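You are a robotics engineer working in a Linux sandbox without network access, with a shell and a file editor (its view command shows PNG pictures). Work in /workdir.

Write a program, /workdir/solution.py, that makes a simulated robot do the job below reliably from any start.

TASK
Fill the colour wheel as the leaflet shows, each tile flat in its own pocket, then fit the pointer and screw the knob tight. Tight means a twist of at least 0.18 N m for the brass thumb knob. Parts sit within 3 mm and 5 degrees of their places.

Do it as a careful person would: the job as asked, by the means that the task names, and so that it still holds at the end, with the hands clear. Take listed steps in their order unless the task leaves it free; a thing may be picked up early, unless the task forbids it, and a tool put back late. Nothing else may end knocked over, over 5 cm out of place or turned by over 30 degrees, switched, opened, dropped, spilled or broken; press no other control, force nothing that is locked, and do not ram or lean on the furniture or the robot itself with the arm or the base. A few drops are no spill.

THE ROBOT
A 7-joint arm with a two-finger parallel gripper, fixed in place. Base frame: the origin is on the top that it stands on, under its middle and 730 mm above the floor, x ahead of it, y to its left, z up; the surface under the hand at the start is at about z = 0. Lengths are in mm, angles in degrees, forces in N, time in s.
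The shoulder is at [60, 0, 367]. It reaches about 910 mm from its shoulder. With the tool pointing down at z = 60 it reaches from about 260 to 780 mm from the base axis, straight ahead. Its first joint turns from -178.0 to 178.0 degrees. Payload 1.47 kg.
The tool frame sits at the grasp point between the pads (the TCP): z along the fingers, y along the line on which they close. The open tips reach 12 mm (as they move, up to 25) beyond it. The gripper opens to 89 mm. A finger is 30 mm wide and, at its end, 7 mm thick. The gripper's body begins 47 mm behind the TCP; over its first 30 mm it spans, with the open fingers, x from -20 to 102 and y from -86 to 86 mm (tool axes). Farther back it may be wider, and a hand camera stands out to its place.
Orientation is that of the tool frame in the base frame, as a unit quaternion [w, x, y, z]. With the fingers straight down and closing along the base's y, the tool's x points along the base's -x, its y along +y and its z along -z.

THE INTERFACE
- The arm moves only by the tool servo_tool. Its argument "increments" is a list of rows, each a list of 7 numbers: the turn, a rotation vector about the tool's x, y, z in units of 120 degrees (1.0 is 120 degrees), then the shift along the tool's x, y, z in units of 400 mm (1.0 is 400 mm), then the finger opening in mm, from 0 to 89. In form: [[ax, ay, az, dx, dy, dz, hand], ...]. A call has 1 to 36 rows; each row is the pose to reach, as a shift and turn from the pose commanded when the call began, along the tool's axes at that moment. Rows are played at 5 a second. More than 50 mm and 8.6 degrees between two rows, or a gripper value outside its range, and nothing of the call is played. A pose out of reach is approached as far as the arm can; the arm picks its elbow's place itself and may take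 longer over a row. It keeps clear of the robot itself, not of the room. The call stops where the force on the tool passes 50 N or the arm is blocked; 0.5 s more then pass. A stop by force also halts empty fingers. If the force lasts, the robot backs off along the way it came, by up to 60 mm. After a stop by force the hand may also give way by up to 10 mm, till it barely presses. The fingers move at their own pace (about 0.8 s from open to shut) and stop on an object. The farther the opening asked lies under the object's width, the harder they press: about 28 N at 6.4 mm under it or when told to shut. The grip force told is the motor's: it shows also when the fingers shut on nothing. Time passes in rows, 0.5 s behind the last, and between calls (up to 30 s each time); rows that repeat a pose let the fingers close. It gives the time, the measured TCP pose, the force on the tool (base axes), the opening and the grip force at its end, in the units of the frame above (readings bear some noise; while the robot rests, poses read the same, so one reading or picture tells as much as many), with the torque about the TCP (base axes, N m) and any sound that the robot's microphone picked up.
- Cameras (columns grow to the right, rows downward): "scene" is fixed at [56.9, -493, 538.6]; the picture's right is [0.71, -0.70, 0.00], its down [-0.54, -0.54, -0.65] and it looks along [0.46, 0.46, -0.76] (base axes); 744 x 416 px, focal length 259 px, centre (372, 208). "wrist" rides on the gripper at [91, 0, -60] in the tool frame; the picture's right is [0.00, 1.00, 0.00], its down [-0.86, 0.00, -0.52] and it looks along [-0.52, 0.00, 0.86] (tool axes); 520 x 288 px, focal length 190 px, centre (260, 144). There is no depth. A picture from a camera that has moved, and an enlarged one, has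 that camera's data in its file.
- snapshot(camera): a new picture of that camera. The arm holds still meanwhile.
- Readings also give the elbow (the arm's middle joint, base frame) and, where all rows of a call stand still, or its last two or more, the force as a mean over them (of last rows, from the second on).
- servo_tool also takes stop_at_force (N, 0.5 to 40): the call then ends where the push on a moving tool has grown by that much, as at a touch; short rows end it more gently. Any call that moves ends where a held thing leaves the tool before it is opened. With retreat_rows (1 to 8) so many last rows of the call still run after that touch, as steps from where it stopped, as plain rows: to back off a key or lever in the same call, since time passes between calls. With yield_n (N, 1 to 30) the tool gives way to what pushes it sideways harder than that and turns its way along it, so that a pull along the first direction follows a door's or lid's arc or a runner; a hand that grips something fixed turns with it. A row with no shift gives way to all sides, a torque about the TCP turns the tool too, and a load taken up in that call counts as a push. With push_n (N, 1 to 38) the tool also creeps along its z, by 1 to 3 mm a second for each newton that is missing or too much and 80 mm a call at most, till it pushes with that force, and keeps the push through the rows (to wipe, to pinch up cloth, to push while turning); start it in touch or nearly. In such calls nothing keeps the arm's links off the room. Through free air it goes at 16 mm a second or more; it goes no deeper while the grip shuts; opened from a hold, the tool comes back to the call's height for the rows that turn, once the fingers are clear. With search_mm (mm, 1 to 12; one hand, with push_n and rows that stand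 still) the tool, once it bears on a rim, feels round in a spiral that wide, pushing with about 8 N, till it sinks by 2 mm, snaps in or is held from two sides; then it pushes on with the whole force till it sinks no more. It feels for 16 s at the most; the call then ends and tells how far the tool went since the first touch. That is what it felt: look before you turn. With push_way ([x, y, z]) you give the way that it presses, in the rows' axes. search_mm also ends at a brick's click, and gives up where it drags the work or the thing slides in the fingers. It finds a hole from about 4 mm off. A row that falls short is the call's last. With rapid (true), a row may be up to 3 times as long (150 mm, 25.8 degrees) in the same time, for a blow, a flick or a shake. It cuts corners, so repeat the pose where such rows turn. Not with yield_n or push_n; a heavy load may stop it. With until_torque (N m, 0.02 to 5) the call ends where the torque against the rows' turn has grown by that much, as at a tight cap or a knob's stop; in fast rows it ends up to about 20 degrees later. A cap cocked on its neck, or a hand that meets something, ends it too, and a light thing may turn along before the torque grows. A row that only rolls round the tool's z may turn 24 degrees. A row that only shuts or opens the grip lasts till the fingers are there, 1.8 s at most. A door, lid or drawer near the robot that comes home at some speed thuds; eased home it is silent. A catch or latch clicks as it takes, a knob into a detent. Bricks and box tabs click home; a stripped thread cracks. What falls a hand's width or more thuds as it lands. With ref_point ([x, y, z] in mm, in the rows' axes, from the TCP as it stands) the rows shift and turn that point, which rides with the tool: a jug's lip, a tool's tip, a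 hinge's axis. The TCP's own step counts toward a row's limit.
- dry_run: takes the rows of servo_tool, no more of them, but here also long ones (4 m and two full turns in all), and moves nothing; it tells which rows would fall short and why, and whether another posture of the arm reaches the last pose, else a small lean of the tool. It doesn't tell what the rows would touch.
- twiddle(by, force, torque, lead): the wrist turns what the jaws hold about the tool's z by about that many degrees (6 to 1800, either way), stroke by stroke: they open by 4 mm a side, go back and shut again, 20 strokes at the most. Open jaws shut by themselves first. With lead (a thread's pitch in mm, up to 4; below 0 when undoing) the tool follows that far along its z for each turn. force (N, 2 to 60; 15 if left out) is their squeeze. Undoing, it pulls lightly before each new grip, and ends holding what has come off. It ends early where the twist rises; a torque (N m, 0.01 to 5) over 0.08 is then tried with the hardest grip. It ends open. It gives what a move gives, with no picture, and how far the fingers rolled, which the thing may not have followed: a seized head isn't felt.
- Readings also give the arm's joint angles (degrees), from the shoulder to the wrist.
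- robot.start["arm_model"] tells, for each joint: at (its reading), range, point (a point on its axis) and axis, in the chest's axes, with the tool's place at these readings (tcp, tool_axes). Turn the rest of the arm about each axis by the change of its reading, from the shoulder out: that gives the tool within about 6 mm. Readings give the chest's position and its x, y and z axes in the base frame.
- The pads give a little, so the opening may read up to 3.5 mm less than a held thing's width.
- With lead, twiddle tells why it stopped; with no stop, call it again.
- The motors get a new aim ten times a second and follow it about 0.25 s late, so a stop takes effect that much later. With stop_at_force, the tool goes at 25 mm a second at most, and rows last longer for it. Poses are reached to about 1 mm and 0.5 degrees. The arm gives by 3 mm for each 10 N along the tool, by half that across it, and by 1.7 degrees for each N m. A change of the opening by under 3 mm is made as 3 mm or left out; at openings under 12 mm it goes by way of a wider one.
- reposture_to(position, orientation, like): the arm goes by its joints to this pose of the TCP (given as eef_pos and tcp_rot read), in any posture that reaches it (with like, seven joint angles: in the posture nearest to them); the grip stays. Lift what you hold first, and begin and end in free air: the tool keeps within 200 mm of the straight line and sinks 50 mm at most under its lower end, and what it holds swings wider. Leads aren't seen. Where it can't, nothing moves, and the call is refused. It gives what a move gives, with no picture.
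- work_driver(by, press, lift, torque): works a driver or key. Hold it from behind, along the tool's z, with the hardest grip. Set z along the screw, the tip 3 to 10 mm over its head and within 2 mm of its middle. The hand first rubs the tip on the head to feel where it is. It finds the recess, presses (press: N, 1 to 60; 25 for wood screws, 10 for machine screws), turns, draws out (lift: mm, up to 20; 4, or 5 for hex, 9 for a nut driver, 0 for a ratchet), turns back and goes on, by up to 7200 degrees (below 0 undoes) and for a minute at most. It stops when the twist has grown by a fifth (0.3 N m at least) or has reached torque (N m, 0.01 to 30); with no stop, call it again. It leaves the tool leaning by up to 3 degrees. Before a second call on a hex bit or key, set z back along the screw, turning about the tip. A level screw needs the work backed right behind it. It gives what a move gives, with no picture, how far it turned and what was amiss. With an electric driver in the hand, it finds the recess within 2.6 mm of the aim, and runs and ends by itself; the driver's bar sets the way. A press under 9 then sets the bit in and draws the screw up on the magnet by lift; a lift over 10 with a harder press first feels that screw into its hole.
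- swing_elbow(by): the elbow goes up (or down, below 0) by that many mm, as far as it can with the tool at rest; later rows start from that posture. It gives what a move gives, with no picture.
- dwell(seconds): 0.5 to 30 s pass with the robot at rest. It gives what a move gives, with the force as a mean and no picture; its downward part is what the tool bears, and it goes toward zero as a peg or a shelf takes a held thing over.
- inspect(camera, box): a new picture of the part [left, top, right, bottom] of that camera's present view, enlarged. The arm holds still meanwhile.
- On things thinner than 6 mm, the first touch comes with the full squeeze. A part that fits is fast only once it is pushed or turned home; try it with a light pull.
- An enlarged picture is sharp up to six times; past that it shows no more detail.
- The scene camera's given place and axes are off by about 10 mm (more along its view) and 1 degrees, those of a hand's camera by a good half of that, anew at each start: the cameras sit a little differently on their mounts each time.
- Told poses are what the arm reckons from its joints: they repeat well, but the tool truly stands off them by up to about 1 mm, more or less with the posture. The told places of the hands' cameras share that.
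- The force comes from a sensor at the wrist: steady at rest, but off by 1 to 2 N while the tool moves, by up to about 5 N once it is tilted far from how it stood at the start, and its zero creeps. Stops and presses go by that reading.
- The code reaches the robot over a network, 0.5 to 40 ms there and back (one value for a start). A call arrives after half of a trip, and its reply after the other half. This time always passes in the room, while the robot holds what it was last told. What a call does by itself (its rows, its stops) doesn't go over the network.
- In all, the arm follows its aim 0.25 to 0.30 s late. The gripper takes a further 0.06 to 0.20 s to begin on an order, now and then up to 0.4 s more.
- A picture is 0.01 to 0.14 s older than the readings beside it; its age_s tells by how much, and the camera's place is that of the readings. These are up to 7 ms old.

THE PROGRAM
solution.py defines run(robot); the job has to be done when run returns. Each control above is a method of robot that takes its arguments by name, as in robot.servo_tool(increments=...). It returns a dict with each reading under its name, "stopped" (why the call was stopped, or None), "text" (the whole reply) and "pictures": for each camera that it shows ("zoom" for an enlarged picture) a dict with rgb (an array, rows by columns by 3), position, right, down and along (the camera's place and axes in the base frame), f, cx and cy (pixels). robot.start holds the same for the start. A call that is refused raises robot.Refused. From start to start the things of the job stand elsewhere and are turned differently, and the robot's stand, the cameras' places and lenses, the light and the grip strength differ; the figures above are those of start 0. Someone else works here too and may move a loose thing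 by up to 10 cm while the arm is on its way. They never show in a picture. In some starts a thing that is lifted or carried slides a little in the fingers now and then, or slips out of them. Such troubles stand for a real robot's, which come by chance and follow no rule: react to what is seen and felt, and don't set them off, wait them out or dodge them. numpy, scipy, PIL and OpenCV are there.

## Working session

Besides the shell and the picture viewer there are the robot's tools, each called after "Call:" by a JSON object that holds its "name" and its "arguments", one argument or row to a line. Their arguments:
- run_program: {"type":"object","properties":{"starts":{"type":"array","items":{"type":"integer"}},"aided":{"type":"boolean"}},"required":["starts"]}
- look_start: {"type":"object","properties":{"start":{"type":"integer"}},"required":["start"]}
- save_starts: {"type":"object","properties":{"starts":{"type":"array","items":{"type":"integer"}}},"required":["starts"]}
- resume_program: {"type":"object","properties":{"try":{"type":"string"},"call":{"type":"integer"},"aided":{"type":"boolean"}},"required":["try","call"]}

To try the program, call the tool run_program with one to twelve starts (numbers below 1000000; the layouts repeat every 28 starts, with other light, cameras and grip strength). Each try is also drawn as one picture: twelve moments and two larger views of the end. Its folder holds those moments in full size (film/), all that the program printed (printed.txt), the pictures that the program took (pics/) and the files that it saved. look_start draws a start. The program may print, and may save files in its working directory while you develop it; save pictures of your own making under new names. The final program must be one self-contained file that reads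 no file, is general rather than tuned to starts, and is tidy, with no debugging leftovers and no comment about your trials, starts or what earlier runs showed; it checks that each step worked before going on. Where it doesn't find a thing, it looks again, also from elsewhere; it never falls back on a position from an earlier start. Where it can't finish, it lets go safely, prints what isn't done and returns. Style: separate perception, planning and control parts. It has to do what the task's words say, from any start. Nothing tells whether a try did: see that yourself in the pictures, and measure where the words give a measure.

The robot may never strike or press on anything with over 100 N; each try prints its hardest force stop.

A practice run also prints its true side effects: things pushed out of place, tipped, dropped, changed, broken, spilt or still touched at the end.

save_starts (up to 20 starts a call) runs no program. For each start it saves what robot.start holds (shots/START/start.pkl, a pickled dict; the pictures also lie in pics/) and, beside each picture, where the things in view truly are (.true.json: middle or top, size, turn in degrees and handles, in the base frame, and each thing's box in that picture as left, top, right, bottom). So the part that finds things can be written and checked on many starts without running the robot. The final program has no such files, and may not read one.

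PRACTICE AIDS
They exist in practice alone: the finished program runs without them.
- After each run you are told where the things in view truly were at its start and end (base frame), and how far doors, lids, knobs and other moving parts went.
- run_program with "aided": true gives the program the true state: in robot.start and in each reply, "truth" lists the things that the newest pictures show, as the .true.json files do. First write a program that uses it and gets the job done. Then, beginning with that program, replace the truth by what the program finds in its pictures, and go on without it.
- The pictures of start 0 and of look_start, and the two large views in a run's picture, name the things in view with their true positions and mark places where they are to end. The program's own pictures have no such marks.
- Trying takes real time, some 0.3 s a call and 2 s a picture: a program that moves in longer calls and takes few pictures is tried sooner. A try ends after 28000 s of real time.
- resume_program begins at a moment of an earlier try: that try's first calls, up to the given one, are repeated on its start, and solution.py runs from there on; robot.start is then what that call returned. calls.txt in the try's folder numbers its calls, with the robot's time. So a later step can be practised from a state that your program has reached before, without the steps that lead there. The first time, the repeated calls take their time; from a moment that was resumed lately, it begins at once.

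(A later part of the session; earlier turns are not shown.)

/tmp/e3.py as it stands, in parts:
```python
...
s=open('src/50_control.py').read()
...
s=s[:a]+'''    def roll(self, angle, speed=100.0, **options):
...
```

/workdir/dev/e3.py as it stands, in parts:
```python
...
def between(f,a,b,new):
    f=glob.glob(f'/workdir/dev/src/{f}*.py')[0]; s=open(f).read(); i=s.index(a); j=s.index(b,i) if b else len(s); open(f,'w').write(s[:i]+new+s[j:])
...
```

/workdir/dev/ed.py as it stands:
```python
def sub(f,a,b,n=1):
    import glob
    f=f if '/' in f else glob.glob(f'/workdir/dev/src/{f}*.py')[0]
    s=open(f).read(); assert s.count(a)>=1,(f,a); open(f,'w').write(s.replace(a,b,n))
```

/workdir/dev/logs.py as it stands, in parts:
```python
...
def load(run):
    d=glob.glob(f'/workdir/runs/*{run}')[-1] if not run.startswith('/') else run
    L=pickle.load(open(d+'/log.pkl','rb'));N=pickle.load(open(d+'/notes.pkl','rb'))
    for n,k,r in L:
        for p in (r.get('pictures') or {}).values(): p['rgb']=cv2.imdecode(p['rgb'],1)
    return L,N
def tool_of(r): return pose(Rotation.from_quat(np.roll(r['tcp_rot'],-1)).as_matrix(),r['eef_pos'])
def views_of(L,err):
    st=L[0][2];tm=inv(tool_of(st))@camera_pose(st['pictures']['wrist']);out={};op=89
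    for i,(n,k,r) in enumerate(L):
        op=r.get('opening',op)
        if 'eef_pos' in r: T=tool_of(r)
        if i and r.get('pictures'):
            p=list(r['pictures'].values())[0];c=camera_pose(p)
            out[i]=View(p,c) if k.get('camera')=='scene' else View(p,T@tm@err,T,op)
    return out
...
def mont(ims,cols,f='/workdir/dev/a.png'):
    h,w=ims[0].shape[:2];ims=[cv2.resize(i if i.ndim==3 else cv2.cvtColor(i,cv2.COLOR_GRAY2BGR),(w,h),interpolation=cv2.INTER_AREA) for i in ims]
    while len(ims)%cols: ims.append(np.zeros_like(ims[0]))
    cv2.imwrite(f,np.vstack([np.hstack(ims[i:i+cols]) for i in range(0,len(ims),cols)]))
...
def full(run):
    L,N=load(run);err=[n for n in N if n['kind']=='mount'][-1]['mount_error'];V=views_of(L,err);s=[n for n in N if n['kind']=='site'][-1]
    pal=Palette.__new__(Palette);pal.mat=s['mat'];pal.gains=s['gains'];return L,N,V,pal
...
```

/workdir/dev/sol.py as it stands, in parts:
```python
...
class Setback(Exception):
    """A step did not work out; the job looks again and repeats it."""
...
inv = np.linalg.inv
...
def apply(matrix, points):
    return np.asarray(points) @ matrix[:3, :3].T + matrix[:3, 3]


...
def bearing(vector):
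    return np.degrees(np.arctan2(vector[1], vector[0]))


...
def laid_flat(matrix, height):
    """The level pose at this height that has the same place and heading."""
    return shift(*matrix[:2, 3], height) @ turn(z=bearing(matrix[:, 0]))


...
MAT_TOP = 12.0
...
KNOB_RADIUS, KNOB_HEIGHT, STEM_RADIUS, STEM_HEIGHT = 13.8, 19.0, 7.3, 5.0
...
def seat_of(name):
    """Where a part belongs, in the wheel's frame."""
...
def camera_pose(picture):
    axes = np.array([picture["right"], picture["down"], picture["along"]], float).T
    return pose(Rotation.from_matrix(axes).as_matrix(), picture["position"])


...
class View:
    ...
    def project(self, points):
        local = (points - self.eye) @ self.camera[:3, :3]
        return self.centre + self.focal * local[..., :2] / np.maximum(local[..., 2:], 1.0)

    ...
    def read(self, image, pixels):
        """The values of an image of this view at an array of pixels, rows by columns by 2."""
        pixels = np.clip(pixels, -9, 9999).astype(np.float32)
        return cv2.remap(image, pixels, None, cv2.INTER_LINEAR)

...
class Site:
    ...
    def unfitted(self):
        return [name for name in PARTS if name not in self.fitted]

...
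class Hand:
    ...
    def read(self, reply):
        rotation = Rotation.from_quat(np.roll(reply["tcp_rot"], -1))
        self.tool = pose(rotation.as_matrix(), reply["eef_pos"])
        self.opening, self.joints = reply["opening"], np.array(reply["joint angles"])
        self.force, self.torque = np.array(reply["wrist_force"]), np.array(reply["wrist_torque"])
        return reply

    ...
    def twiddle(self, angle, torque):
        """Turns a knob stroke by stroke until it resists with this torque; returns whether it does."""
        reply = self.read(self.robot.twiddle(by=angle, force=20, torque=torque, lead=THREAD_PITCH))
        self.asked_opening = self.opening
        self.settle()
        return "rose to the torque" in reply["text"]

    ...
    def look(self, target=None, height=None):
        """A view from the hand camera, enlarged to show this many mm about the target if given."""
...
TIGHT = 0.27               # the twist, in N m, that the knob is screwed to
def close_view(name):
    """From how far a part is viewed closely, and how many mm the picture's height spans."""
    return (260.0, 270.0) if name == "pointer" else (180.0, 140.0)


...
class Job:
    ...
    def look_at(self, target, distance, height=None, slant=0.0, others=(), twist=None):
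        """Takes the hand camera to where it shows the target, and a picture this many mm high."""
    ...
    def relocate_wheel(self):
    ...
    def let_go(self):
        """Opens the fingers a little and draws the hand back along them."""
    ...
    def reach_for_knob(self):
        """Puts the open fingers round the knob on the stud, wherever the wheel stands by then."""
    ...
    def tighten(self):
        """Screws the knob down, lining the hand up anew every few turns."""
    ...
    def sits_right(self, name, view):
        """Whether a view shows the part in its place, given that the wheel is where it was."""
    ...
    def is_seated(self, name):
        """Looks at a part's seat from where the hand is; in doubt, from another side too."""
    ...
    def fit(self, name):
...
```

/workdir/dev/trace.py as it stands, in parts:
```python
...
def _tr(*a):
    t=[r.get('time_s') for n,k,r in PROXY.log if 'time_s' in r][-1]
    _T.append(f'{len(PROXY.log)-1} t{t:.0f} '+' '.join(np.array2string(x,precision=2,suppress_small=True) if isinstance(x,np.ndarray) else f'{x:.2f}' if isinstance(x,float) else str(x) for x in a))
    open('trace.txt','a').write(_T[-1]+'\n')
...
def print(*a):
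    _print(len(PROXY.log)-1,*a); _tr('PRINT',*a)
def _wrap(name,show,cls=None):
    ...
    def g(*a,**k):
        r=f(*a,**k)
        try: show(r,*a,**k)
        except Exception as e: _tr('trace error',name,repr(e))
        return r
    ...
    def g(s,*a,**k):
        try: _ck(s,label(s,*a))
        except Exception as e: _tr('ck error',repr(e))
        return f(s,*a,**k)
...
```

```bash
cd /workdir/dev; cat > t41.py <<'E'
from logs import *
L,N=load('021_start6')
ims=[]
for i,(n,k,r) in enumerate(L):
    if n=='inspect' and k['box'][2]-k['box'][0]<160:
        im=r['pictures']['zoom']['rgb'][...,::-1].copy(); im=(255*(im/255.)**0.7).astype('u1'); cv2.putText(im,str(i),(5,20),0,0.7,(0,255,0),2); ims.append(im); print(i,im.shape,k)
mont(ims[:9],3)
E
python t41.py
```

```text
6 (288, 520, 3) {'camera': 'wrist', 'box': [201, 164, 314, 226]}
9 (288, 520, 3) {'camera': 'wrist', 'box': [202, 164, 315, 226]}
11 (288, 520, 3) {'camera': 'wrist', 'box': [202, 163, 315, 226]}
13 (288, 520, 3) {'camera': 'wrist', 'box': [202, 163, 315, 225]}
15 (288, 520, 3) {'camera': 'wrist', 'box': [202, 163, 314, 225]}
20 (288, 520, 3) {'camera': 'wrist', 'box': [202, 163, 315, 225]}
22 (288, 520, 3) {'camera': 'wrist', 'box': [202, 163, 315, 226]}
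24 (288, 520, 3) {'camera': 'wrist', 'box': [203, 164, 315, 226]}
33 (288, 520, 3) {'camera': 'wrist', 'box': [203, 162, 314, 224]}
44 (288, 520, 3) {'camera': 'wrist', 'box': [202, 163, 314, 225]}
55 (288, 520, 3) {'camera': 'wrist', 'box': [202, 162, 314, 225]}
66 (288, 520, 3) {'camera': 'wrist', 'box': [202, 163, 314, 225]}
77 (288, 520, 3) {'camera': 'wrist', 'box': [202, 163, 315, 225]}
88 (288, 520, 3) {'camera': 'wrist', 'box': [201, 163, 314, 225]}
```

View /workdir/dev/a.png

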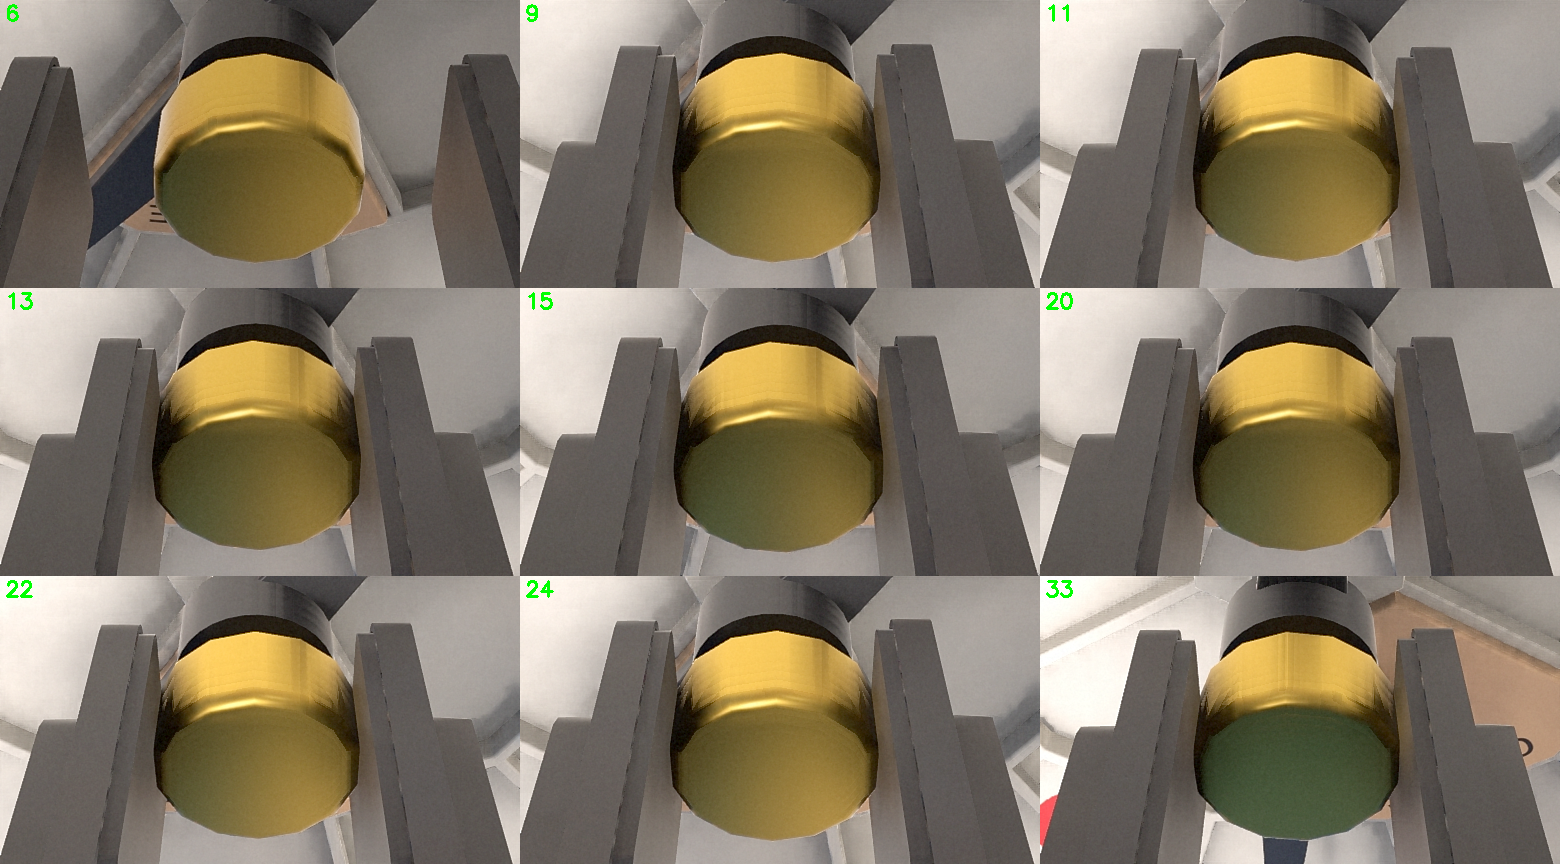

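```bash
cd /workdir/dev; cat > t42.py <<'E'
from logs import *
import gzip
def unck(path):
    import sol
    class U(pickle.Unpickler):
        def persistent_load(s,p): return None if p in('robot','rgb') else getattr(sol,p[4:])
    return U(gzip.open(path,'rb')).load()
def knob_yaw(v,seat,Ns=(16,)):
    # radial profile of the near lower edge and the far upper edge, back-projected to their heights
    rgb=cv2.GaussianBlur(v.rgb,(0,0),0.7); yel=(rgb[...,0]+rgb[...,1])/2-rgb[...,2]
    toward=bearing(v.eye-seat[:3,3]); out=[]
    ang=toward+np.arange(-42,42.1,0.75); rr=np.arange(11.5,16,0.05)
    P=seat[:3,3]+np.stack([np.cos(np.radians(ang))[:,None]*rr,np.sin(np.radians(ang))[:,None]*rr,np.full((len(ang),len(rr)),STEM_HEIGHT+1.5)],-1)
    pr=v.read(yel,v.project(P)); g=-np.gradient(cv2.GaussianBlur(pr,(0,0),1.5),axis=1); r=rr[g.argmax(1)]
    res=[]
    for n in Ns:
        a=np.radians(ang);A=np.c_[np.ones_like(a),np.cos(a),np.sin(a),np.cos(2*a),np.sin(2*a),np.cos(n*a),np.sin(n*a)]
        c=np.linalg.lstsq(A,r,rcond=None)[0];res.append((n,round(float(np.hypot(*c[-2:])),3),round(float(np.degrees(np.arctan2(c[-1],c[-2]))/n),1),round(float((r-A@c).std()),3)))
    return res
if __name__=='__main__':
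    job=unck('/workdir/runs/019_start6/ck_130_tighten.pkl')
    L,N=load(sys.argv[1]);V=views_of(L,job.hand.mount_error)
    for i,(n,k,r) in enumerate(L):
        if n=='inspect' and k['box'][2]-k['box'][0]<160:
            w=[x for x in N if x['kind']=='wheel' and x['call']<=i][-1]['pose']
            v=V[i];print(i,'tool',round(bearing(v.tool[:,0]),1),'wheel',round(bearing(w[:,0]),1),knob_yaw(v,laid_flat(w,MAT_TOP)@seat_of('knob'),(14,16,18)))
E
python t42.py 021_start6
```

```text
Traceback (most recent call last):
  File "/workdir/dev/t42.py", line 22, in <module>
    L,N=load(sys.argv[1]);V=views_of(L,job.hand.mount_error)
                            ~~~~~~~~^^^^^^^^^^^^^^^^^^^^^^^^
  File "/workdir/dev/logs.py", line 13, in views_of
    st=L[0][2];tm=inv(tool_of(st))@camera_pose(st['pictures']['wrist']);out={};op=89
                                               ~~~~~~~~~~~~~~^^^^^^^^^
KeyError: 'wrist'
```

```bash
cd /workdir/dev; python - <<'E'
from ed import sub
sub('/workdir/dev/logs.py',"def views_of(L,err):\n    st=L[0][2];tm=inv(tool_of(st))@camera_pose(st['pictures']['wrist']);","def views_of(L,err,tm=None):\n    st=L[0][2];tm=inv(tool_of(st))@camera_pose(st['pictures']['wrist']) if tm is None else tm;")
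sub('/workdir/dev/t42.py',"job.hand.mount_error)","job.hand.mount_error,job.hand.told_mount)")
E
python t42.py 021_start6
```

```text
6 tool 124.3 wheel -2.4 [(14, 0.126, -7.4, 0.044), (16, 0.058, 8.5, 0.083), (18, 0.005, 9.3, 0.092)]
9 tool 124.3 wheel -2.4 [(14, 0.13, -6.7, 0.044), (16, 0.058, 9.4, 0.085), (18, 0.01, 9.7, 0.093)]
11 tool 121.6 wheel -2.4 [(14, 0.133, -7.0, 0.039), (16, 0.064, 9.4, 0.082), (18, 0.005, 4.9, 0.092)]
13 tool 118.7 wheel -2.4 [(14, 0.122, -6.8, 0.043), (16, 0.062, 9.5, 0.082), (18, 0.013, -9.5, 0.091)]
15 tool 115.7 wheel -2.4 [(14, 0.118, -7.2, 0.041), (16, 0.071, 8.6, 0.077), (18, 0.006, 7.3, 0.091)]
20 tool 118.4 wheel -2.4 [(14, 0.124, -5.8, 0.039), (16, 0.07, 10.0, 0.079), (18, 0.007, -6.9, 0.092)]
22 tool 121.4 wheel -2.4 [(14, 0.12, -4.7, 0.049), (16, 0.051, -10.6, 0.086), (18, 0.016, -7.6, 0.092)]
24 tool 124.2 wheel -2.4 [(14, 0.128, -4.1, 0.046), (16, 0.052, -10.0, 0.086), (18, 0.013, -8.0, 0.092)]
33 tool 87.9 wheel -2.4 [(14, 0.119, -7.1, 0.046), (16, 0.064, 4.6, 0.081), (18, 0.003, 1.4, 0.092)]
44 tool 124.6 wheel -2.3 [(14, 0.124, -9.0, 0.044), (16, 0.065, 7.3, 0.083), (18, 0.011, 7.6, 0.094)]
55 tool 124.5 wheel -2.4 [(14, 0.113, -10.6, 0.053), (16, 0.051, 6.0, 0.087), (18, 0.02, 8.3, 0.092)]
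66 tool 124.5 wheel -2.3 [(14, 0.116, -10.2, 0.048), (16, 0.062, 6.2, 0.082), (18, 0.01, 7.7, 0.092)]
77 tool 124.5 wheel -2.8 [(14, 0.118, 12.1, 0.048), (16, 0.059, 3.8, 0.083), (18, 0.006, 7.6, 0.092)]
88 tool 124.6 wheel -2.9 [(14, 0.126, 11.8, 0.043), (16, 0.067, 3.6, 0.082), (18, 0.003, 5.8, 0.094)]
```

```bash
cd /workdir/dev; cat > e4.py <<'E'
from ed import sub
from e3b import between
between('60','    def is_seated(','    def fit(','''    def seat_middle(self, name):
        return apply(self.site.wheel @ seat_of(name), (0, 0, 8))

    def looks_seated(self, name):
        """Whether the part looks right from where the hand is."""
        return self.sits_right(name, self.hand.look(self.seat_middle(name), close_view(name)[1]))

    def proves_seated(self, name):
        """Whether the part looks right from close by and from the side."""
        self.relocate_wheel()
        return self.sits_right(name, self.look_at(self.seat_middle(name), *close_view(name), slant=40))

    def review(self):
        """Looks at all that was fitted once more, and counts what no longer sits right as not done."""
        self.relocate_wheel()
        doubtful = [name for name in tuple(self.site.fitted) if not self.looks_seated(name)]
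        for name in doubtful:
            if not self.proves_seated(name):
                self.site.fitted.remove(name)

''')
sub('60','if not self.is_seated(name):\n                raise','if not (self.looks_seated(name) or self.proves_seated(name)):\n                raise')
between('60','    def tighten(','    def sits_right(','''    def tighten(self):
        """Screws the knob down, lining the hand up anew every few turns, then nips it up and tries it."""
        hand = self.hand
        for _ in range(5):
            self.reach_for_knob()
            if hand.twiddle(900, TIGHT):
                hand.twiddle(90, NIPPED_UP)
                self.tight = hand.twiddle(30, TIGHT)
            self.let_go()
            if self.tight:
                return
        raise Setback("the knob does not get tight")

''')
sub('60','''TIGHT = 0.27               # the twist, in N m, that the knob is screwed to
''','''TIGHT = 0.2                # the twist, in N m, that the knob has to stand
NIPPED_UP = 0.28           # the twist that it is given if the pads hold
''')
E
head -5 e3.py | sed -n 2,4p > e3b.py; cat e3b.py; PYTHONPATH=. python e4.py; cat >> trace.py <<'E'
_wrap('untwist',lambda r,s,*a:_tr(' untwist',s.hand.joints),Job)
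_wrap('review',lambda r,s,*a:_tr('review unfitted',s.site.unfitted()),Job)
_wrap('fit',lambda r,s,n:_tr('FITTED',n),Job)
E
cd ..; python dev/build.py trace.py logshim.py; python -m pyflakes dev/sol.py 2>/dev/null
```

```text
import glob
def between(f,a,b,new):
    f=glob.glob(f'/workdir/dev/src/{f}*.py')[0]; s=open(f).read(); i=s.index(a); j=s.index(b,i) if b else len(s); open(f,'w').write(s[:i]+new+s[j:])
1945 lines
```

Call:
{"name": "run_program", "arguments": {
  "starts": [28,29,31,34,36,40,48,52]
}}

```text
start 28: the program ran to its end; ended at 1253 s after 683 calls; force stops 4, the hardest at 50 N; side effects: cw pointer is still touched; cw knob is still touched; picture: runs/022_start28/film.png
truly, at the start (base frame, mm): colour wheel base middle [420.0, -59.0, 51.0], turned 136.0 degrees; yellow tile middle [481.0, 230.0, 25.0], turned 122.0 degrees; yellow orange tile middle [229.0, -289.0, 25.0], turned 115.0 degrees; orange tile middle [578.0, 383.0, 25.0], turned 56.0 degrees; red orange tile middle [800.0, 220.0, 19.0], turned -69.0 degrees; red tile middle [510.0, 127.0, 25.0], turned -134.0 degrees; red violet tile middle [235.0, -148.0, 25.0], turned -121.0 degrees; violet tile middle [270.0, 128.0, 13.0], turned 56.0 degrees; blue violet tile middle [720.0, 324.0, 13.0], turned 28.0 degrees; blue tile middle [578.0, 195.0, 25.0], turned -121.0 degrees; blue green tile middle [253.0, -400.0, 25.0], turned -111.0 degrees; green tile middle [40.0, -226.0, 25.0], turned -145.0 degrees; yellow green tile middle [91.0, -370.0, 21.0], turned -162.0 degrees; yellow tint tile middle [163.0, -214.0, 25.0], turned -148.0 degrees; orange tint tile middle [566.0, 70.0, 25.0], turned -148.0 degrees; red tint tile middle [105.0, -155.0,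 25.0], turned -135.0 degrees
truly, at the end (base frame, mm): colour wheel base middle [431.0, -76.0, 51.0], turned -83.0 degrees; yellow tile middle [531.0, -64.0, 47.0], turned -83.0 degrees; yellow orange tile middle [524.0, -116.0, 47.0], turned -113.0 degrees; orange tile middle [491.0, -158.0, 47.0], turned -143.0 degrees; red orange tile middle [442.0, -178.0, 47.0], turned -173.0 degrees; red tile middle [390.0, -170.0, 47.0], turned 157.0 degrees; red violet tile middle [349.0, -138.0, 47.0], turned 127.0 degrees; violet tile middle [329.0, -89.0, 47.0], turned 97.0 degrees; blue violet tile middle [337.0, -37.0, 47.0], turned 67.0 degrees; blue tile middle [369.0, 5.0, 47.0], turned 37.0 degrees; blue green tile middle [418.0, 25.0, 47.0], turned 7.0 degrees; green tile middle [470.0, 17.0, 47.0], turned -23.0 degrees; yellow green tile middle [512.0, -15.0, 47.0], turned -53.0 degrees; yellow tint tile middle [477.0, -71.0, 47.0], turned -83.0 degrees; orange tint tile middle [459.0, -115.0, 47.0], turned -143.0 degrees; red tint tile middle [411.0, -120.0, 47.0], turned 157.0 degrees
570 setback: a move ended early: fell short
584 setback: the wheel is not in sight
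594 setback: the wheel is not in sight
612 setback: the wheel is not in sight
630 setback: the wheel is not in sight
661 setback: the wheel does not stay in place
661 setback: no clear way to [266.  11. 132.]
661 setback: no clear way to [266.  11. 132.]
661 giving up: too many setbacks
662 setback: a move ended early: stopped in row 20: the force on the tool passed its limit at 50 N (the readings are from after the stop); the commanded pose is now the measured one
665 setback: a move ended early: stopped in row 7: the force on the tool passed its limit at 50 N (the readings are from after the stop); the commanded pose is now the measured one
668 setback: a move ended early: stopped in row 7: the force on the tool passed its limit at 50 N (the readings are from after the stop); the commanded pose is now the measured one
671 setback: a move ended early: fell short
674 setback: a move ended early: fell short
677 setback: a move ended early: stopped in row 7: the force on the tool passed its limit at 50 N (the readings are from after the stop); the commanded pose is now the measured one
680 setback: a move ended early: fell short
683 setback: a move ended early: fell short
683 giving up: too many setbacks
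683 not done: knob, tightening
683 calls 684 real 1661 cpu 148

start 29: the program ran to its end; ended at 1807 s after 962 calls; force stops 0; side effects: none; picture: runs/022_start29/film.png
truly, at the start (base frame, mm): colour wheel base middle [310.0, 55.0, 51.0], turned -90.0 degrees; yellow tile middle [177.0, 361.0, 25.0], turned -162.0 degrees; yellow orange tile middle [355.0, -236.0, 25.0], turned -97.0 degrees; orange tile middle [90.0, 410.0, 13.0], turned 134.0 degrees; red orange tile middle [355.0, 440.0, 25.0], turned -90.0 degrees; red tile middle [271.0, 250.0, 25.0], turned -88.0 degrees; red violet tile middle [428.0, -177.0, 25.0], turned -173.0 degrees; violet tile middle [122.0, 254.0, 21.0], turned -47.0 degrees; blue violet tile middle [355.0, 533.0, 13.0], turned -9.0 degrees; blue tile middle [271.0, 347.0, 25.0], turned -76.0 degrees; blue green tile middle [458.0, -316.0, 25.0], turned 82.0 degrees; green tile middle [188.0, -331.0, 25.0], turned -99.0 degrees; yellow green tile middle [283.0, -398.0, 21.0], turned -115.0 degrees; yellow tint tile middle [267.0, -235.0, 25.0], turned -103.0 degrees; orange tint tile middle [350.0, 250.0, 25.0], turned -103.0 degrees; red tint tile middle [184.0, -235.0, 25.0], turned -90.0 degrees
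truly, at the end (base frame, mm): colour wheel base middle [292.0, 48.0, 51.0], turned -90.0 degrees; yellow tile middle [394.0, 48.0, 47.0], turned -90.0 degrees; yellow orange tile middle [380.0, -4.0, 47.0], turned -120.0 degrees; orange tile middle [343.0, -41.0, 47.0], turned -150.0 degrees; red orange tile middle [292.0, -55.0, 47.0], turned 180.0 degrees; red tile middle [241.0, -40.0, 47.0], turned 150.0 degrees; red violet tile middle [204.0, -3.0, 47.0], turned 120.0 degrees; violet tile middle [191.0, 48.0, 47.0], turned 90.0 degrees; blue violet tile middle [204.0, 98.0, 47.0], turned 60.0 degrees; blue tile middle [242.0, 136.0, 47.0], turned 30.0 degrees; blue green tile middle [293.0, 150.0, 47.0], turned 0.0 degrees; green tile middle [344.0, 136.0, 47.0], turned -30.0 degrees; yellow green tile middle [381.0, 98.0, 47.0], turned -60.0 degrees; yellow tint tile middle [339.0, 47.0, 47.0], turned -91.0 degrees; orange tint tile middle [316.0, 6.0, 47.0], turned -150.0 degrees; red tint tile middle [268.0, 6.0, 47.0], turned 149.0 degrees
91 setback: the yellow is no longer where it was
672 setback: no grip on the knob serves to fit it
765 setback: no grip on the knob serves to fit it
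857 setback: no grip on the knob serves to fit it
939 setback: a move ended early: fell short
941 setback: a move ended early: fell short
943 setback: a move ended early: fell short
945 setback: a move ended early: fell short
947 setback: a move ended early: fell short
947 giving up: too many setbacks
949 setback: a move ended early: fell short
951 setback: a move ended early: fell short
953 setback: a move ended early: fell short
955 setback: a move ended early: fell short
957 REFUSED reposture_to it found no way there; nothing moved
958 setback: a move ended early: fell short
962 not done: knob, tightening
962 calls 963 real 1858 cpu 187

start 31: the program ran to its end; ended at 1294 s after 675 calls; force stops 2, the hardest at 50 N; side effects: none; picture: runs/022_start31/film.png
truly, at the start (base frame, mm): colour wheel base middle [310.0, 255.0, 51.0], turned -90.0 degrees; yellow tile middle [117.0, 301.0, 20.0], turned -152.0 degrees; yellow orange tile middle [390.0, -28.0, 25.0], turned -65.0 degrees; orange tile middle [105.0, 525.0, 13.0], turned 36.0 degrees; red orange tile middle [355.0, 640.0, 25.0], turned -90.0 degrees; red tile middle [271.0, 450.0, 25.0], turned -88.0 degrees; red violet tile middle [271.0, 62.0, 25.0], turned -76.0 degrees; violet tile middle [214.0, 681.0, 25.0], turned 99.0 degrees; blue violet tile middle [393.0, 718.0, 19.0], turned -173.0 degrees; blue tile middle [271.0, 590.0, 25.0], turned -107.0 degrees; blue green tile middle [432.0, -196.0, 21.0], turned 8.0 degrees; green tile middle [188.0, -131.0, 25.0], turned -99.0 degrees; yellow green tile middle [283.0, -164.0, 25.0], turned -66.0 degrees; yellow tint tile middle [477.0, -24.0, 25.0], turned -73.0 degrees; orange tint tile middle [350.0, 450.0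, 25.0], turned -103.0 degrees; red tint tile middle [184.0, -35.0, 25.0], turned -90.0 degrees
truly, at the end (base frame, mm): colour wheel base middle [414.0, 301.0, 51.0], turned 21.0 degrees; yellow tile middle [378.0, 396.0, 47.0], turned 21.0 degrees; yellow orange tile middle [430.0, 402.0, 47.0], turned -9.0 degrees; orange tile middle [479.0, 380.0, 47.0], turned -39.0 degrees; red orange tile middle [509.0, 337.0, 47.0], turned -69.0 degrees; red violet tile middle [494.0, 237.0, 47.0], turned -129.0 degrees; violet tile middle [451.0, 206.0, 47.0], turned -159.0 degrees; blue violet tile middle [399.0, 200.0, 47.0], turned 171.0 degrees; blue tile middle [351.0, 221.0, 47.0], turned 141.0 degrees; blue green tile middle [319.0, 264.0, 47.0], turned 111.0 degrees; green tile middle [313.0, 317.0, 47.0], turned 81.0 degrees; yellow green tile middle [335.0, 365.0, 47.0], turned 51.0 degrees; yellow tint tile middle [397.0, 345.0, 47.0], turned 21.0 degrees; orange tint tile middle [444.0, 338.0, 47.0], turned -39.0 degrees; red tint tile middle [461.0, 294.0, 47.0], turned -99.0 degrees; violet tint tile middle [432.0, 257.0, 47.0], turned -159.0 degrees
598 setback: the knob does not take the thread
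638 setback: the knob does not take the thread
641 setback: a move ended early: fell short
644 setback: a move ended early: fell short
647 setback: a move ended early: fell short
650 setback: a move ended early: fell short
653 setback: a move ended early: fell short
656 setback: a move ended early: fell short
656 giving up: too many setbacks
657 setback: a move ended early: fell short
660 setback: a move ended early: fell short
663 setback: a move ended early: fell short
666 setback: a move ended early: stopped in row 7: the force on the tool passed its limit at 50 N (the readings are from after the stop); the commanded pose is now the measured one
669 setback: a move ended early: stopped in row 7: the force on the tool passed its limit at 50 N (the readings are from after the stop); the commanded pose is now the measured one
675 not done: knob, tightening
675 calls 676 real 1570 cpu 117

start 34: the program ran to its end; ended at 1411 s after 772 calls; force stops 0; side effects: none; picture: runs/022_start34/film.png
truly, at the start (base frame, mm): colour wheel base middle [310.0, 255.0, 51.0], turned -90.0 degrees; yellow tile middle [103.0, 665.0, 18.0], turned -151.0 degrees; yellow orange tile middle [407.0, 19.0, 25.0], turned 30.0 degrees; orange tile middle [155.0, 574.0, 25.0], turned -64.0 degrees; red orange tile middle [262.0, 739.0, 13.0], turned 36.0 degrees; red tile middle [271.0, 450.0, 25.0], turned -88.0 degrees; red violet tile middle [271.0, 62.0, 25.0], turned -76.0 degrees; violet tile middle [125.0, 249.0, 21.0], turned 79.0 degrees; blue violet tile middle [364.0, 707.0, 21.0], turned -17.0 degrees; blue tile middle [271.0, 547.0, 25.0], turned -76.0 degrees; blue green tile middle [271.0, -131.0, 25.0], turned -98.0 degrees; green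 tile middle [188.0, -131.0, 25.0], turned -99.0 degrees; yellow green tile middle [365.0, -142.0, 25.0], turned 2.0 degrees; yellow tint tile middle [266.0, -35.0, 25.0], turned -103.0 degrees; orange tint tile middle [350.0, 450.0, 25.0], turned -103.0 degrees; red tint tile middle [184.0, -35.0, 25.0], turned -90.0 degrees
truly, at the end (base frame, mm): colour wheel base middle [384.0, 299.0, 51.0], turned 90.0 degrees; yellow tile middle [278.0, 297.0, 50.0], turned 93.0 degrees; yellow orange tile middle [293.0, 347.0, 50.0], turned 58.0 degrees; orange tile middle [330.0, 385.0, 50.0], turned 35.0 degrees; red orange tile middle [383.0, 400.0, 47.0], turned 0.0 degrees; red tile middle [434.0, 387.0, 47.0], turned -29.0 degrees; red violet tile middle [471.0, 350.0, 47.0], turned -59.0 degrees; violet tile middle [486.0, 299.0, 47.0], turned -90.0 degrees; blue violet tile middle [474.0, 248.0, 50.0], turned -120.0 degrees; blue tile middle [436.0, 211.0, 47.0], turned -150.0 degrees; blue green tile middle [391.0, 191.0, 53.0], turned -176.0 degrees; green tile middle [333.0, 210.0, 47.0], turned 150.0 degrees; yellow green tile middle [295.0, 246.0, 47.0], turned 120.0 degrees; yellow tint tile middle [336.0, 298.0, 47.0], turned 90.0 degrees; orange tint tile middle [360.0, 339.0, 47.0], turned 31.0 degrees; red tint tile middle [407.0, 339.0, 47.0], turned -29.0 degrees
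147 setback: the orange is no longer where it was
560 setback: a move ended early: stopped in row 4: the held thing left the tool; the commanded pose is now the measured one
588 setback: it is unclear how the knob sits in the fingers
617 setback: it is unclear how the knob sits in the fingers
653 setback: a move ended early: fell short
670 setback: a move ended early: stopped in row 6: the held thing left the tool; the commanded pose is now the measured one
706 setback: the knob is not in sight
738 setback: the knob is not in sight
770 setback: the knob is not in sight
770 giving up: too many setbacks
772 not done: knob, tightening
772 calls 773 real 1610 cpu 129

start 36: the program ran to its end; ended at 1225 s after 674 calls; force stops 2, the hardest at 50 N; side effects: cw pointer is still touched; cw knob is still touched; picture: runs/022_start36/film.png
truly, at the start (base frame, mm): colour wheel base middle [358.0, -78.0, 51.0], turned -135.0 degrees; yellow tile middle [556.0, 308.0, 25.0], turned -137.0 degrees; yellow orange tile middle [145.0, -311.0, 25.0], turned -105.0 degrees; orange tile middle [465.0, 329.0, 13.0], turned -101.0 degrees; red orange tile middle [717.0, 239.0, 13.0], turned 137.0 degrees; red tile middle [468.0, 87.0, 25.0], turned -134.0 degrees; red violet tile middle [193.0, -187.0, 25.0], turned -121.0 degrees; violet tile middle [370.0, 194.0, 22.0], turned -150.0 degrees; blue violet tile middle [615.0, 228.0, 25.0], turned 131.0 degrees; blue tile middle [537.0, 155.0, 25.0], turned -121.0 degrees; blue green tile middle [14.0, -369.0, 22.0], turned 134.0 degrees; green tile middle [-2.0, -264.0, 25.0], turned -145.0 degrees; yellow green tile middle [105.0, -426.0, 25.0], turned 94.0 degrees; yellow tint tile middle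 [243.0, -436.0, 25.0], turned -24.0 degrees; orange tint tile middle [524.0, 30.0, 25.0], turned -148.0 degrees; red tint tile middle [63.0, -193.0, 25.0], turned -135.0 degrees
truly, at the end (base frame, mm): colour wheel base middle [508.0, -90.0, 51.0], turned -36.0 degrees; yellow tile middle [567.0, -8.0, 47.0], turned -36.0 degrees; yellow orange tile middle [601.0, -49.0, 45.0], turned -66.0 degrees; orange tile middle [609.0, -101.0, 44.0], turned -96.0 degrees; red orange tile middle [590.0, -149.0, 44.0], turned -126.0 degrees; red tile middle [549.0, -183.0, 44.0], turned -156.0 degrees; red violet tile middle [497.0, -192.0, 45.0], turned 174.0 degrees; violet tile middle [447.0, -173.0, 47.0], turned 144.0 degrees; blue violet tile middle [415.0, -132.0, 48.0], turned 115.0 degrees; blue tile middle [406.0, -80.0, 49.0], turned 84.0 degrees; blue green tile middle [425.0, -31.0, 50.0], turned 54.0 degrees; green tile middle [466.0, 3.0, 49.0], turned 24.0 degrees; yellow green tile middle [518.0, 12.0, 48.0], turned -6.0 degrees; yellow tint tile middle [535.0, -51.0, 47.0], turned -36.0 degrees; orange tint tile middle [555.0, -95.0, 46.0], turned -96.0 degrees; red tint tile middle [527.0, -133.0, 46.0], turned -156.0 degrees
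229 setback: the yellow orange is no longer where it was
538 setback: it is unclear how the knob sits in the fingers
570 setback: it is unclear how the knob sits in the fingers
602 setback: it is unclear how the knob sits in the fingers
639 setback: the knob does not take the thread
643 setback: a move ended early: fell short
646 setback: a move ended early: fell short
649 setback: a move ended early: fell short
652 setback: a move ended early: fell short
652 giving up: too many setbacks
653 setback: a move ended early: fell short
656 setback: a move ended early: fell short
659 setback: a move ended early: fell short
662 setback: a move ended early: fell short
665 setback: a move ended early: stopped in row 7: the force on the tool passed its limit at 50 N (the readings are from after the stop); the commanded pose is now the measured one
668 setback: a move ended early: fell short
671 setback: a move ended early: fell short
674 setback: a move ended early: fell short
674 giving up: too many setbacks
674 not done: knob, tightening
674 calls 675 real 1471 cpu 108

start 40: the program ran to its end; ended at 801 s after 419 calls; force stops 0; side effects: none; picture: runs/022_start40/film.png
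truly, at the start (base frame, mm): colour wheel base middle [310.0, 255.0, 51.0], turned -90.0 degrees; yellow tile middle [103.0, 346.0, 13.0], turned 27.0 degrees; yellow orange tile middle [456.0, -118.0, 25.0], turned -117.0 degrees; orange tile middle [91.0, 598.0, 13.0], turned -67.0 degrees; red orange tile middle [305.0, 732.0, 13.0], turned -70.0 degrees; red tile middle [271.0, 450.0, 25.0], turned -88.0 degrees; red violet tile middle [271.0, 62.0, 25.0], turned -76.0 degrees; violet tile middle [88.0, 475.0, 13.0], turned -178.0 degrees; blue violet tile middle [271.0, 641.0, 25.0], turned -87.0 degrees; blue tile middle [271.0, 547.0, 25.0], turned -76.0 degrees; blue green tile middle [368.0, -159.0, 25.0], turned -64.0 degrees; green tile middle [188.0, -131.0, 25.0], turned -99.0 degrees; yellow green tile middle [363.0, -49.0, 25.0], turned -149.0 degrees; yellow tint tile middle [266.0, -35.0, 25.0], turned -103.0 degrees; orange tint tile middle [350.0, 450.0, 25.0], turned -103.0 degrees; red tint tile middle [184.0, -35.0, 25.0], turned -90.0 degrees
truly, at the end (base frame, mm): colour wheel base middle [305.0, 251.0, 51.0], turned -87.0 degrees; yellow tile middle [406.0, 256.0, 47.0], turned -87.0 degrees; yellow orange tile middle [396.0, 204.0, 47.0], turned -117.0 degrees; orange tile middle [361.0, 165.0, 47.0], turned -147.0 degrees; red orange tile middle [310.0, 149.0, 47.0], turned -178.0 degrees; red tile middle [259.0, 160.0, 47.0], turned 153.0 degrees; red violet tile middle [219.0, 196.0, 47.0], turned 122.0 degrees; violet tile middle [203.0, 246.0, 47.0], turned 92.0 degrees; blue violet tile middle [304.0, 647.0, 22.0], turned -68.0 degrees; blue tile middle [249.0, 337.0, 47.0], turned 33.0 degrees; blue green tile middle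 [300.0, 353.0, 47.0], turned 3.0 degrees; green tile middle [352.0, 341.0, 47.0], turned -27.0 degrees; yellow green tile middle [391.0, 307.0, 47.0], turned -57.0 degrees; yellow tint tile middle [266.0, -35.0, 25.0], turned -103.0 degrees; orange tint tile middle [350.0, 450.0, 25.0], turned -103.0 degrees; red tint tile middle [184.0, -35.0, 25.0], turned -90.0 degrees
290 setback: a move ended early: stopped in row 7: the held thing left the tool; the commanded pose is now the measured one
304 setback: the fingers shut to 0.0 mm on the blue violet
323 setback: the fingers shut to 0.0 mm on the blue violet
342 setback: the fingers shut to 0.0 mm on the blue violet
360 setback: the fingers shut to 0.0 mm on the blue violet
378 setback: the fingers shut to 0.0 mm on the blue violet
392 setback: the fingers shut to 0.0 mm on the blue violet
410 setback: the fingers shut to 0.0 mm on the blue violet
410 giving up: too many setbacks
419 not done: blue violet, blue tint, red tint, yellow tint, green tint, violet tint, orange tint, pointer, knob, tightening
419 calls 420 real 869 cpu 74

start 48: the program ran to its end; ended at 1226 s after 668 calls; force stops 1, the hardest at 50 N; side effects: none; picture: runs/022_start48/film.png
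truly, at the start (base frame, mm): colour wheel base middle [310.0, -345.0, 51.0], turned -90.0 degrees; yellow tile middle [180.0, 37.0, 25.0], turned 67.0 degrees; yellow orange tile middle [492.0, -650.0, 23.0], turned -10.0 degrees; orange tile middle [191.0, -159.0, 25.0], turned -18.0 degrees; red orange tile middle [361.0, 18.0, 25.0], turned 177.0 degrees; red tile middle [271.0, -150.0, 25.0], turned -88.0 degrees; red violet tile middle [363.0, -659.0, 25.0], turned -81.0 degrees; violet tile middle [115.0, -349.0, 20.0], turned -179.0 degrees; blue violet tile middle [264.0, 127.0, 17.0], turned -108.0 degrees; blue tile middle [271.0, -53.0, 25.0], turned -76.0 degrees; blue green tile middle [283.0, -769.0, 25.0], turned 117.0 degrees; green tile middle [188.0, -731.0, 25.0], turned -99.0 degrees; yellow green tile middle [404.0, -751.0, 25.0], turned 60.0 degrees; yellow tint tile middle [267.0, -635.0, 25.0], turned -103.0 degrees; orange tint tile middle [366.0, -121.0, 25.0], turned 122.0 degrees; red tint tile middle [184.0, -635.0, 25.0], turned -90.0 degrees
truly, at the end (base frame, mm): colour wheel base middle [166.0, -459.0, 51.0], turned 55.0 degrees; yellow tile middle [83.0, -400.0, 47.0], turned 54.0 degrees; yellow orange tile middle [124.0, -366.0, 47.0], turned 25.0 degrees; orange tile middle [176.0, -358.0, 47.0], turned -6.0 degrees; red orange tile middle [224.0, -376.0, 47.0], turned -36.0 degrees; red tile middle [258.0, -417.0, 47.0], turned -66.0 degrees; red violet tile middle [266.0, -469.0, 47.0], turned -95.0 degrees; violet tile middle [248.0, -518.0, 47.0], turned -125.0 degrees; blue violet tile middle [207.0, -551.0, 47.0], turned -156.0 degrees; blue tile middle [156.0, -560.0, 47.0], turned 175.0 degrees; blue green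 tile middle [107.0, -542.0, 47.0], turned 145.0 degrees; green tile middle [73.0, -501.0, 47.0], turned 115.0 degrees; yellow green tile middle [64.0, -449.0, 47.0], turned 85.0 degrees; yellow tint tile middle [127.0, -431.0, 47.0], turned 54.0 degrees; orange tint tile middle [170.0, -412.0, 47.0], turned -5.0 degrees; red tint tile middle [209.0, -439.0, 47.0], turned -65.0 degrees
68 setback: a move ended early: stopped in row 20: the held thing left the tool; the commanded pose is now the measured one
331 setback: a move ended early: stopped in row 6: the held thing left the tool; the commanded pose is now the measured one
549 setback: the pointer is no longer where it was
605 setback: the knob does not take the thread
607 REFUSED reposture_to it found no way there; nothing moved
608 setback: a move ended early: stopped in row 13: the force on the tool passed its limit at 50 N (the readings are from after the stop); the commanded pose is now the measured one
612 REFUSED reposture_to it found no way there; nothing moved
613 setback: a move ended early: fell short
617 REFUSED reposture_to it found no way there; nothing moved
618 setback: a move ended early: fell short
622 REFUSED reposture_to it found no way there; nothing moved
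623 setback: a move ended early: fell short
627 REFUSED reposture_to it found no way there; nothing moved
628 setback: a move ended early: fell short
632 setback: a move ended early: fell short
666 setback: the knob is not in sight
666 giving up: too many setbacks
668 not done: knob, tightening
668 calls 669 real 1370 cpu 108

start 52: the program ran to its end; ended at 803 s after 421 calls; force stops 0; side effects: none; picture: runs/022_start52/film.png
truly, at the start (base frame, mm): colour wheel base middle [310.0, 255.0, 51.0], turned -90.0 degrees; yellow tile middle [124.0, 339.0, 21.0], turned 90.0 degrees; yellow orange tile middle [425.0, -86.0, 25.0], turned -95.0 degrees; orange tile middle [193.0, 605.0, 25.0], turned 9.0 degrees; red orange tile middle [344.0, 575.0, 25.0], turned -94.0 degrees; red tile middle [271.0, 450.0, 25.0], turned -88.0 degrees; red violet tile middle [271.0, 62.0, 25.0], turned -76.0 degrees; violet tile middle [88.0, 528.0, 13.0], turned 52.0 degrees; blue violet tile middle [271.0, 641.0, 25.0], turned -87.0 degrees; blue tile middle [271.0, 547.0, 25.0], turned -76.0 degrees; blue green tile middle [271.0, -131.0, 25.0], turned -98.0 degrees; green tile middle [188.0, -131.0, 25.0], turned -99.0 degrees; yellow green tile middle [356.0, -118.0, 25.0], turned 83.0 degrees; yellow tint tile middle [266.0, -35.0, 25.0], turned -103.0 degrees; orange tint tile middle [350.0, 450.0, 25.0], turned -103.0 degrees; red tint tile middle [184.0, -35.0, 25.0], turned -90.0 degrees
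truly, at the end (base frame, mm): colour wheel base middle [303.0, 251.0, 51.0], turned -87.0 degrees; yellow tile middle [404.0, 258.0, 47.0], turned -87.0 degrees; yellow orange tile middle [394.0, 206.0, 47.0], turned -117.0 degrees; orange tile middle [359.0, 166.0, 47.0], turned -147.0 degrees; red orange tile middle [309.0, 150.0, 47.0], turned -177.0 degrees; red tile middle [257.0, 161.0, 47.0], turned 153.0 degrees; red violet tile middle [218.0, 196.0, 47.0], turned 123.0 degrees; violet tile middle [201.0, 246.0, 47.0], turned 93.0 degrees; blue violet tile middle [276.0, 599.0, 22.0], turned -56.0 degrees; blue tile middle [247.0, 336.0, 47.0], turned 33.0 degrees; blue green tile middle [296.0, 353.0, 47.0], turned 4.0 degrees; green tile middle [348.0, 342.0, 47.0], turned -26.0 degrees; yellow green tile middle [388.0, 308.0, 47.0], turned -57.0 degrees; yellow tint tile middle [266.0, -35.0, 25.0], turned -103.0 degrees; orange tint tile middle [350.0, 450.0, 25.0], turned -103.0 degrees; red tint tile middle [184.0, -35.0, 25.0], turned -90.0 degrees
74 setback: the yellow is no longer where it was
300 setback: a move ended early: stopped in row 11: the held thing left the tool; the commanded pose is now the measured one
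314 setback: the fingers shut to 0.0 mm on the blue violet
328 setback: the fingers shut to 0.0 mm on the blue violet
347 setback: the fingers shut to 0.0 mm on the blue violet
362 setback: the fingers shut to 0.0 mm on the blue violet
378 setback: the fingers shut to 0.0 mm on the blue violet
393 setback: the fingers shut to 0.0 mm on the blue violet
412 setback: the fingers shut to 0.0 mm on the blue violet
412 giving up: too many setbacks
421 not done: blue violet, blue tint, red tint, yellow tint, green tint, violet tint, orange tint, pointer, knob, tightening
421 calls 422 real 871 cpu 72
```

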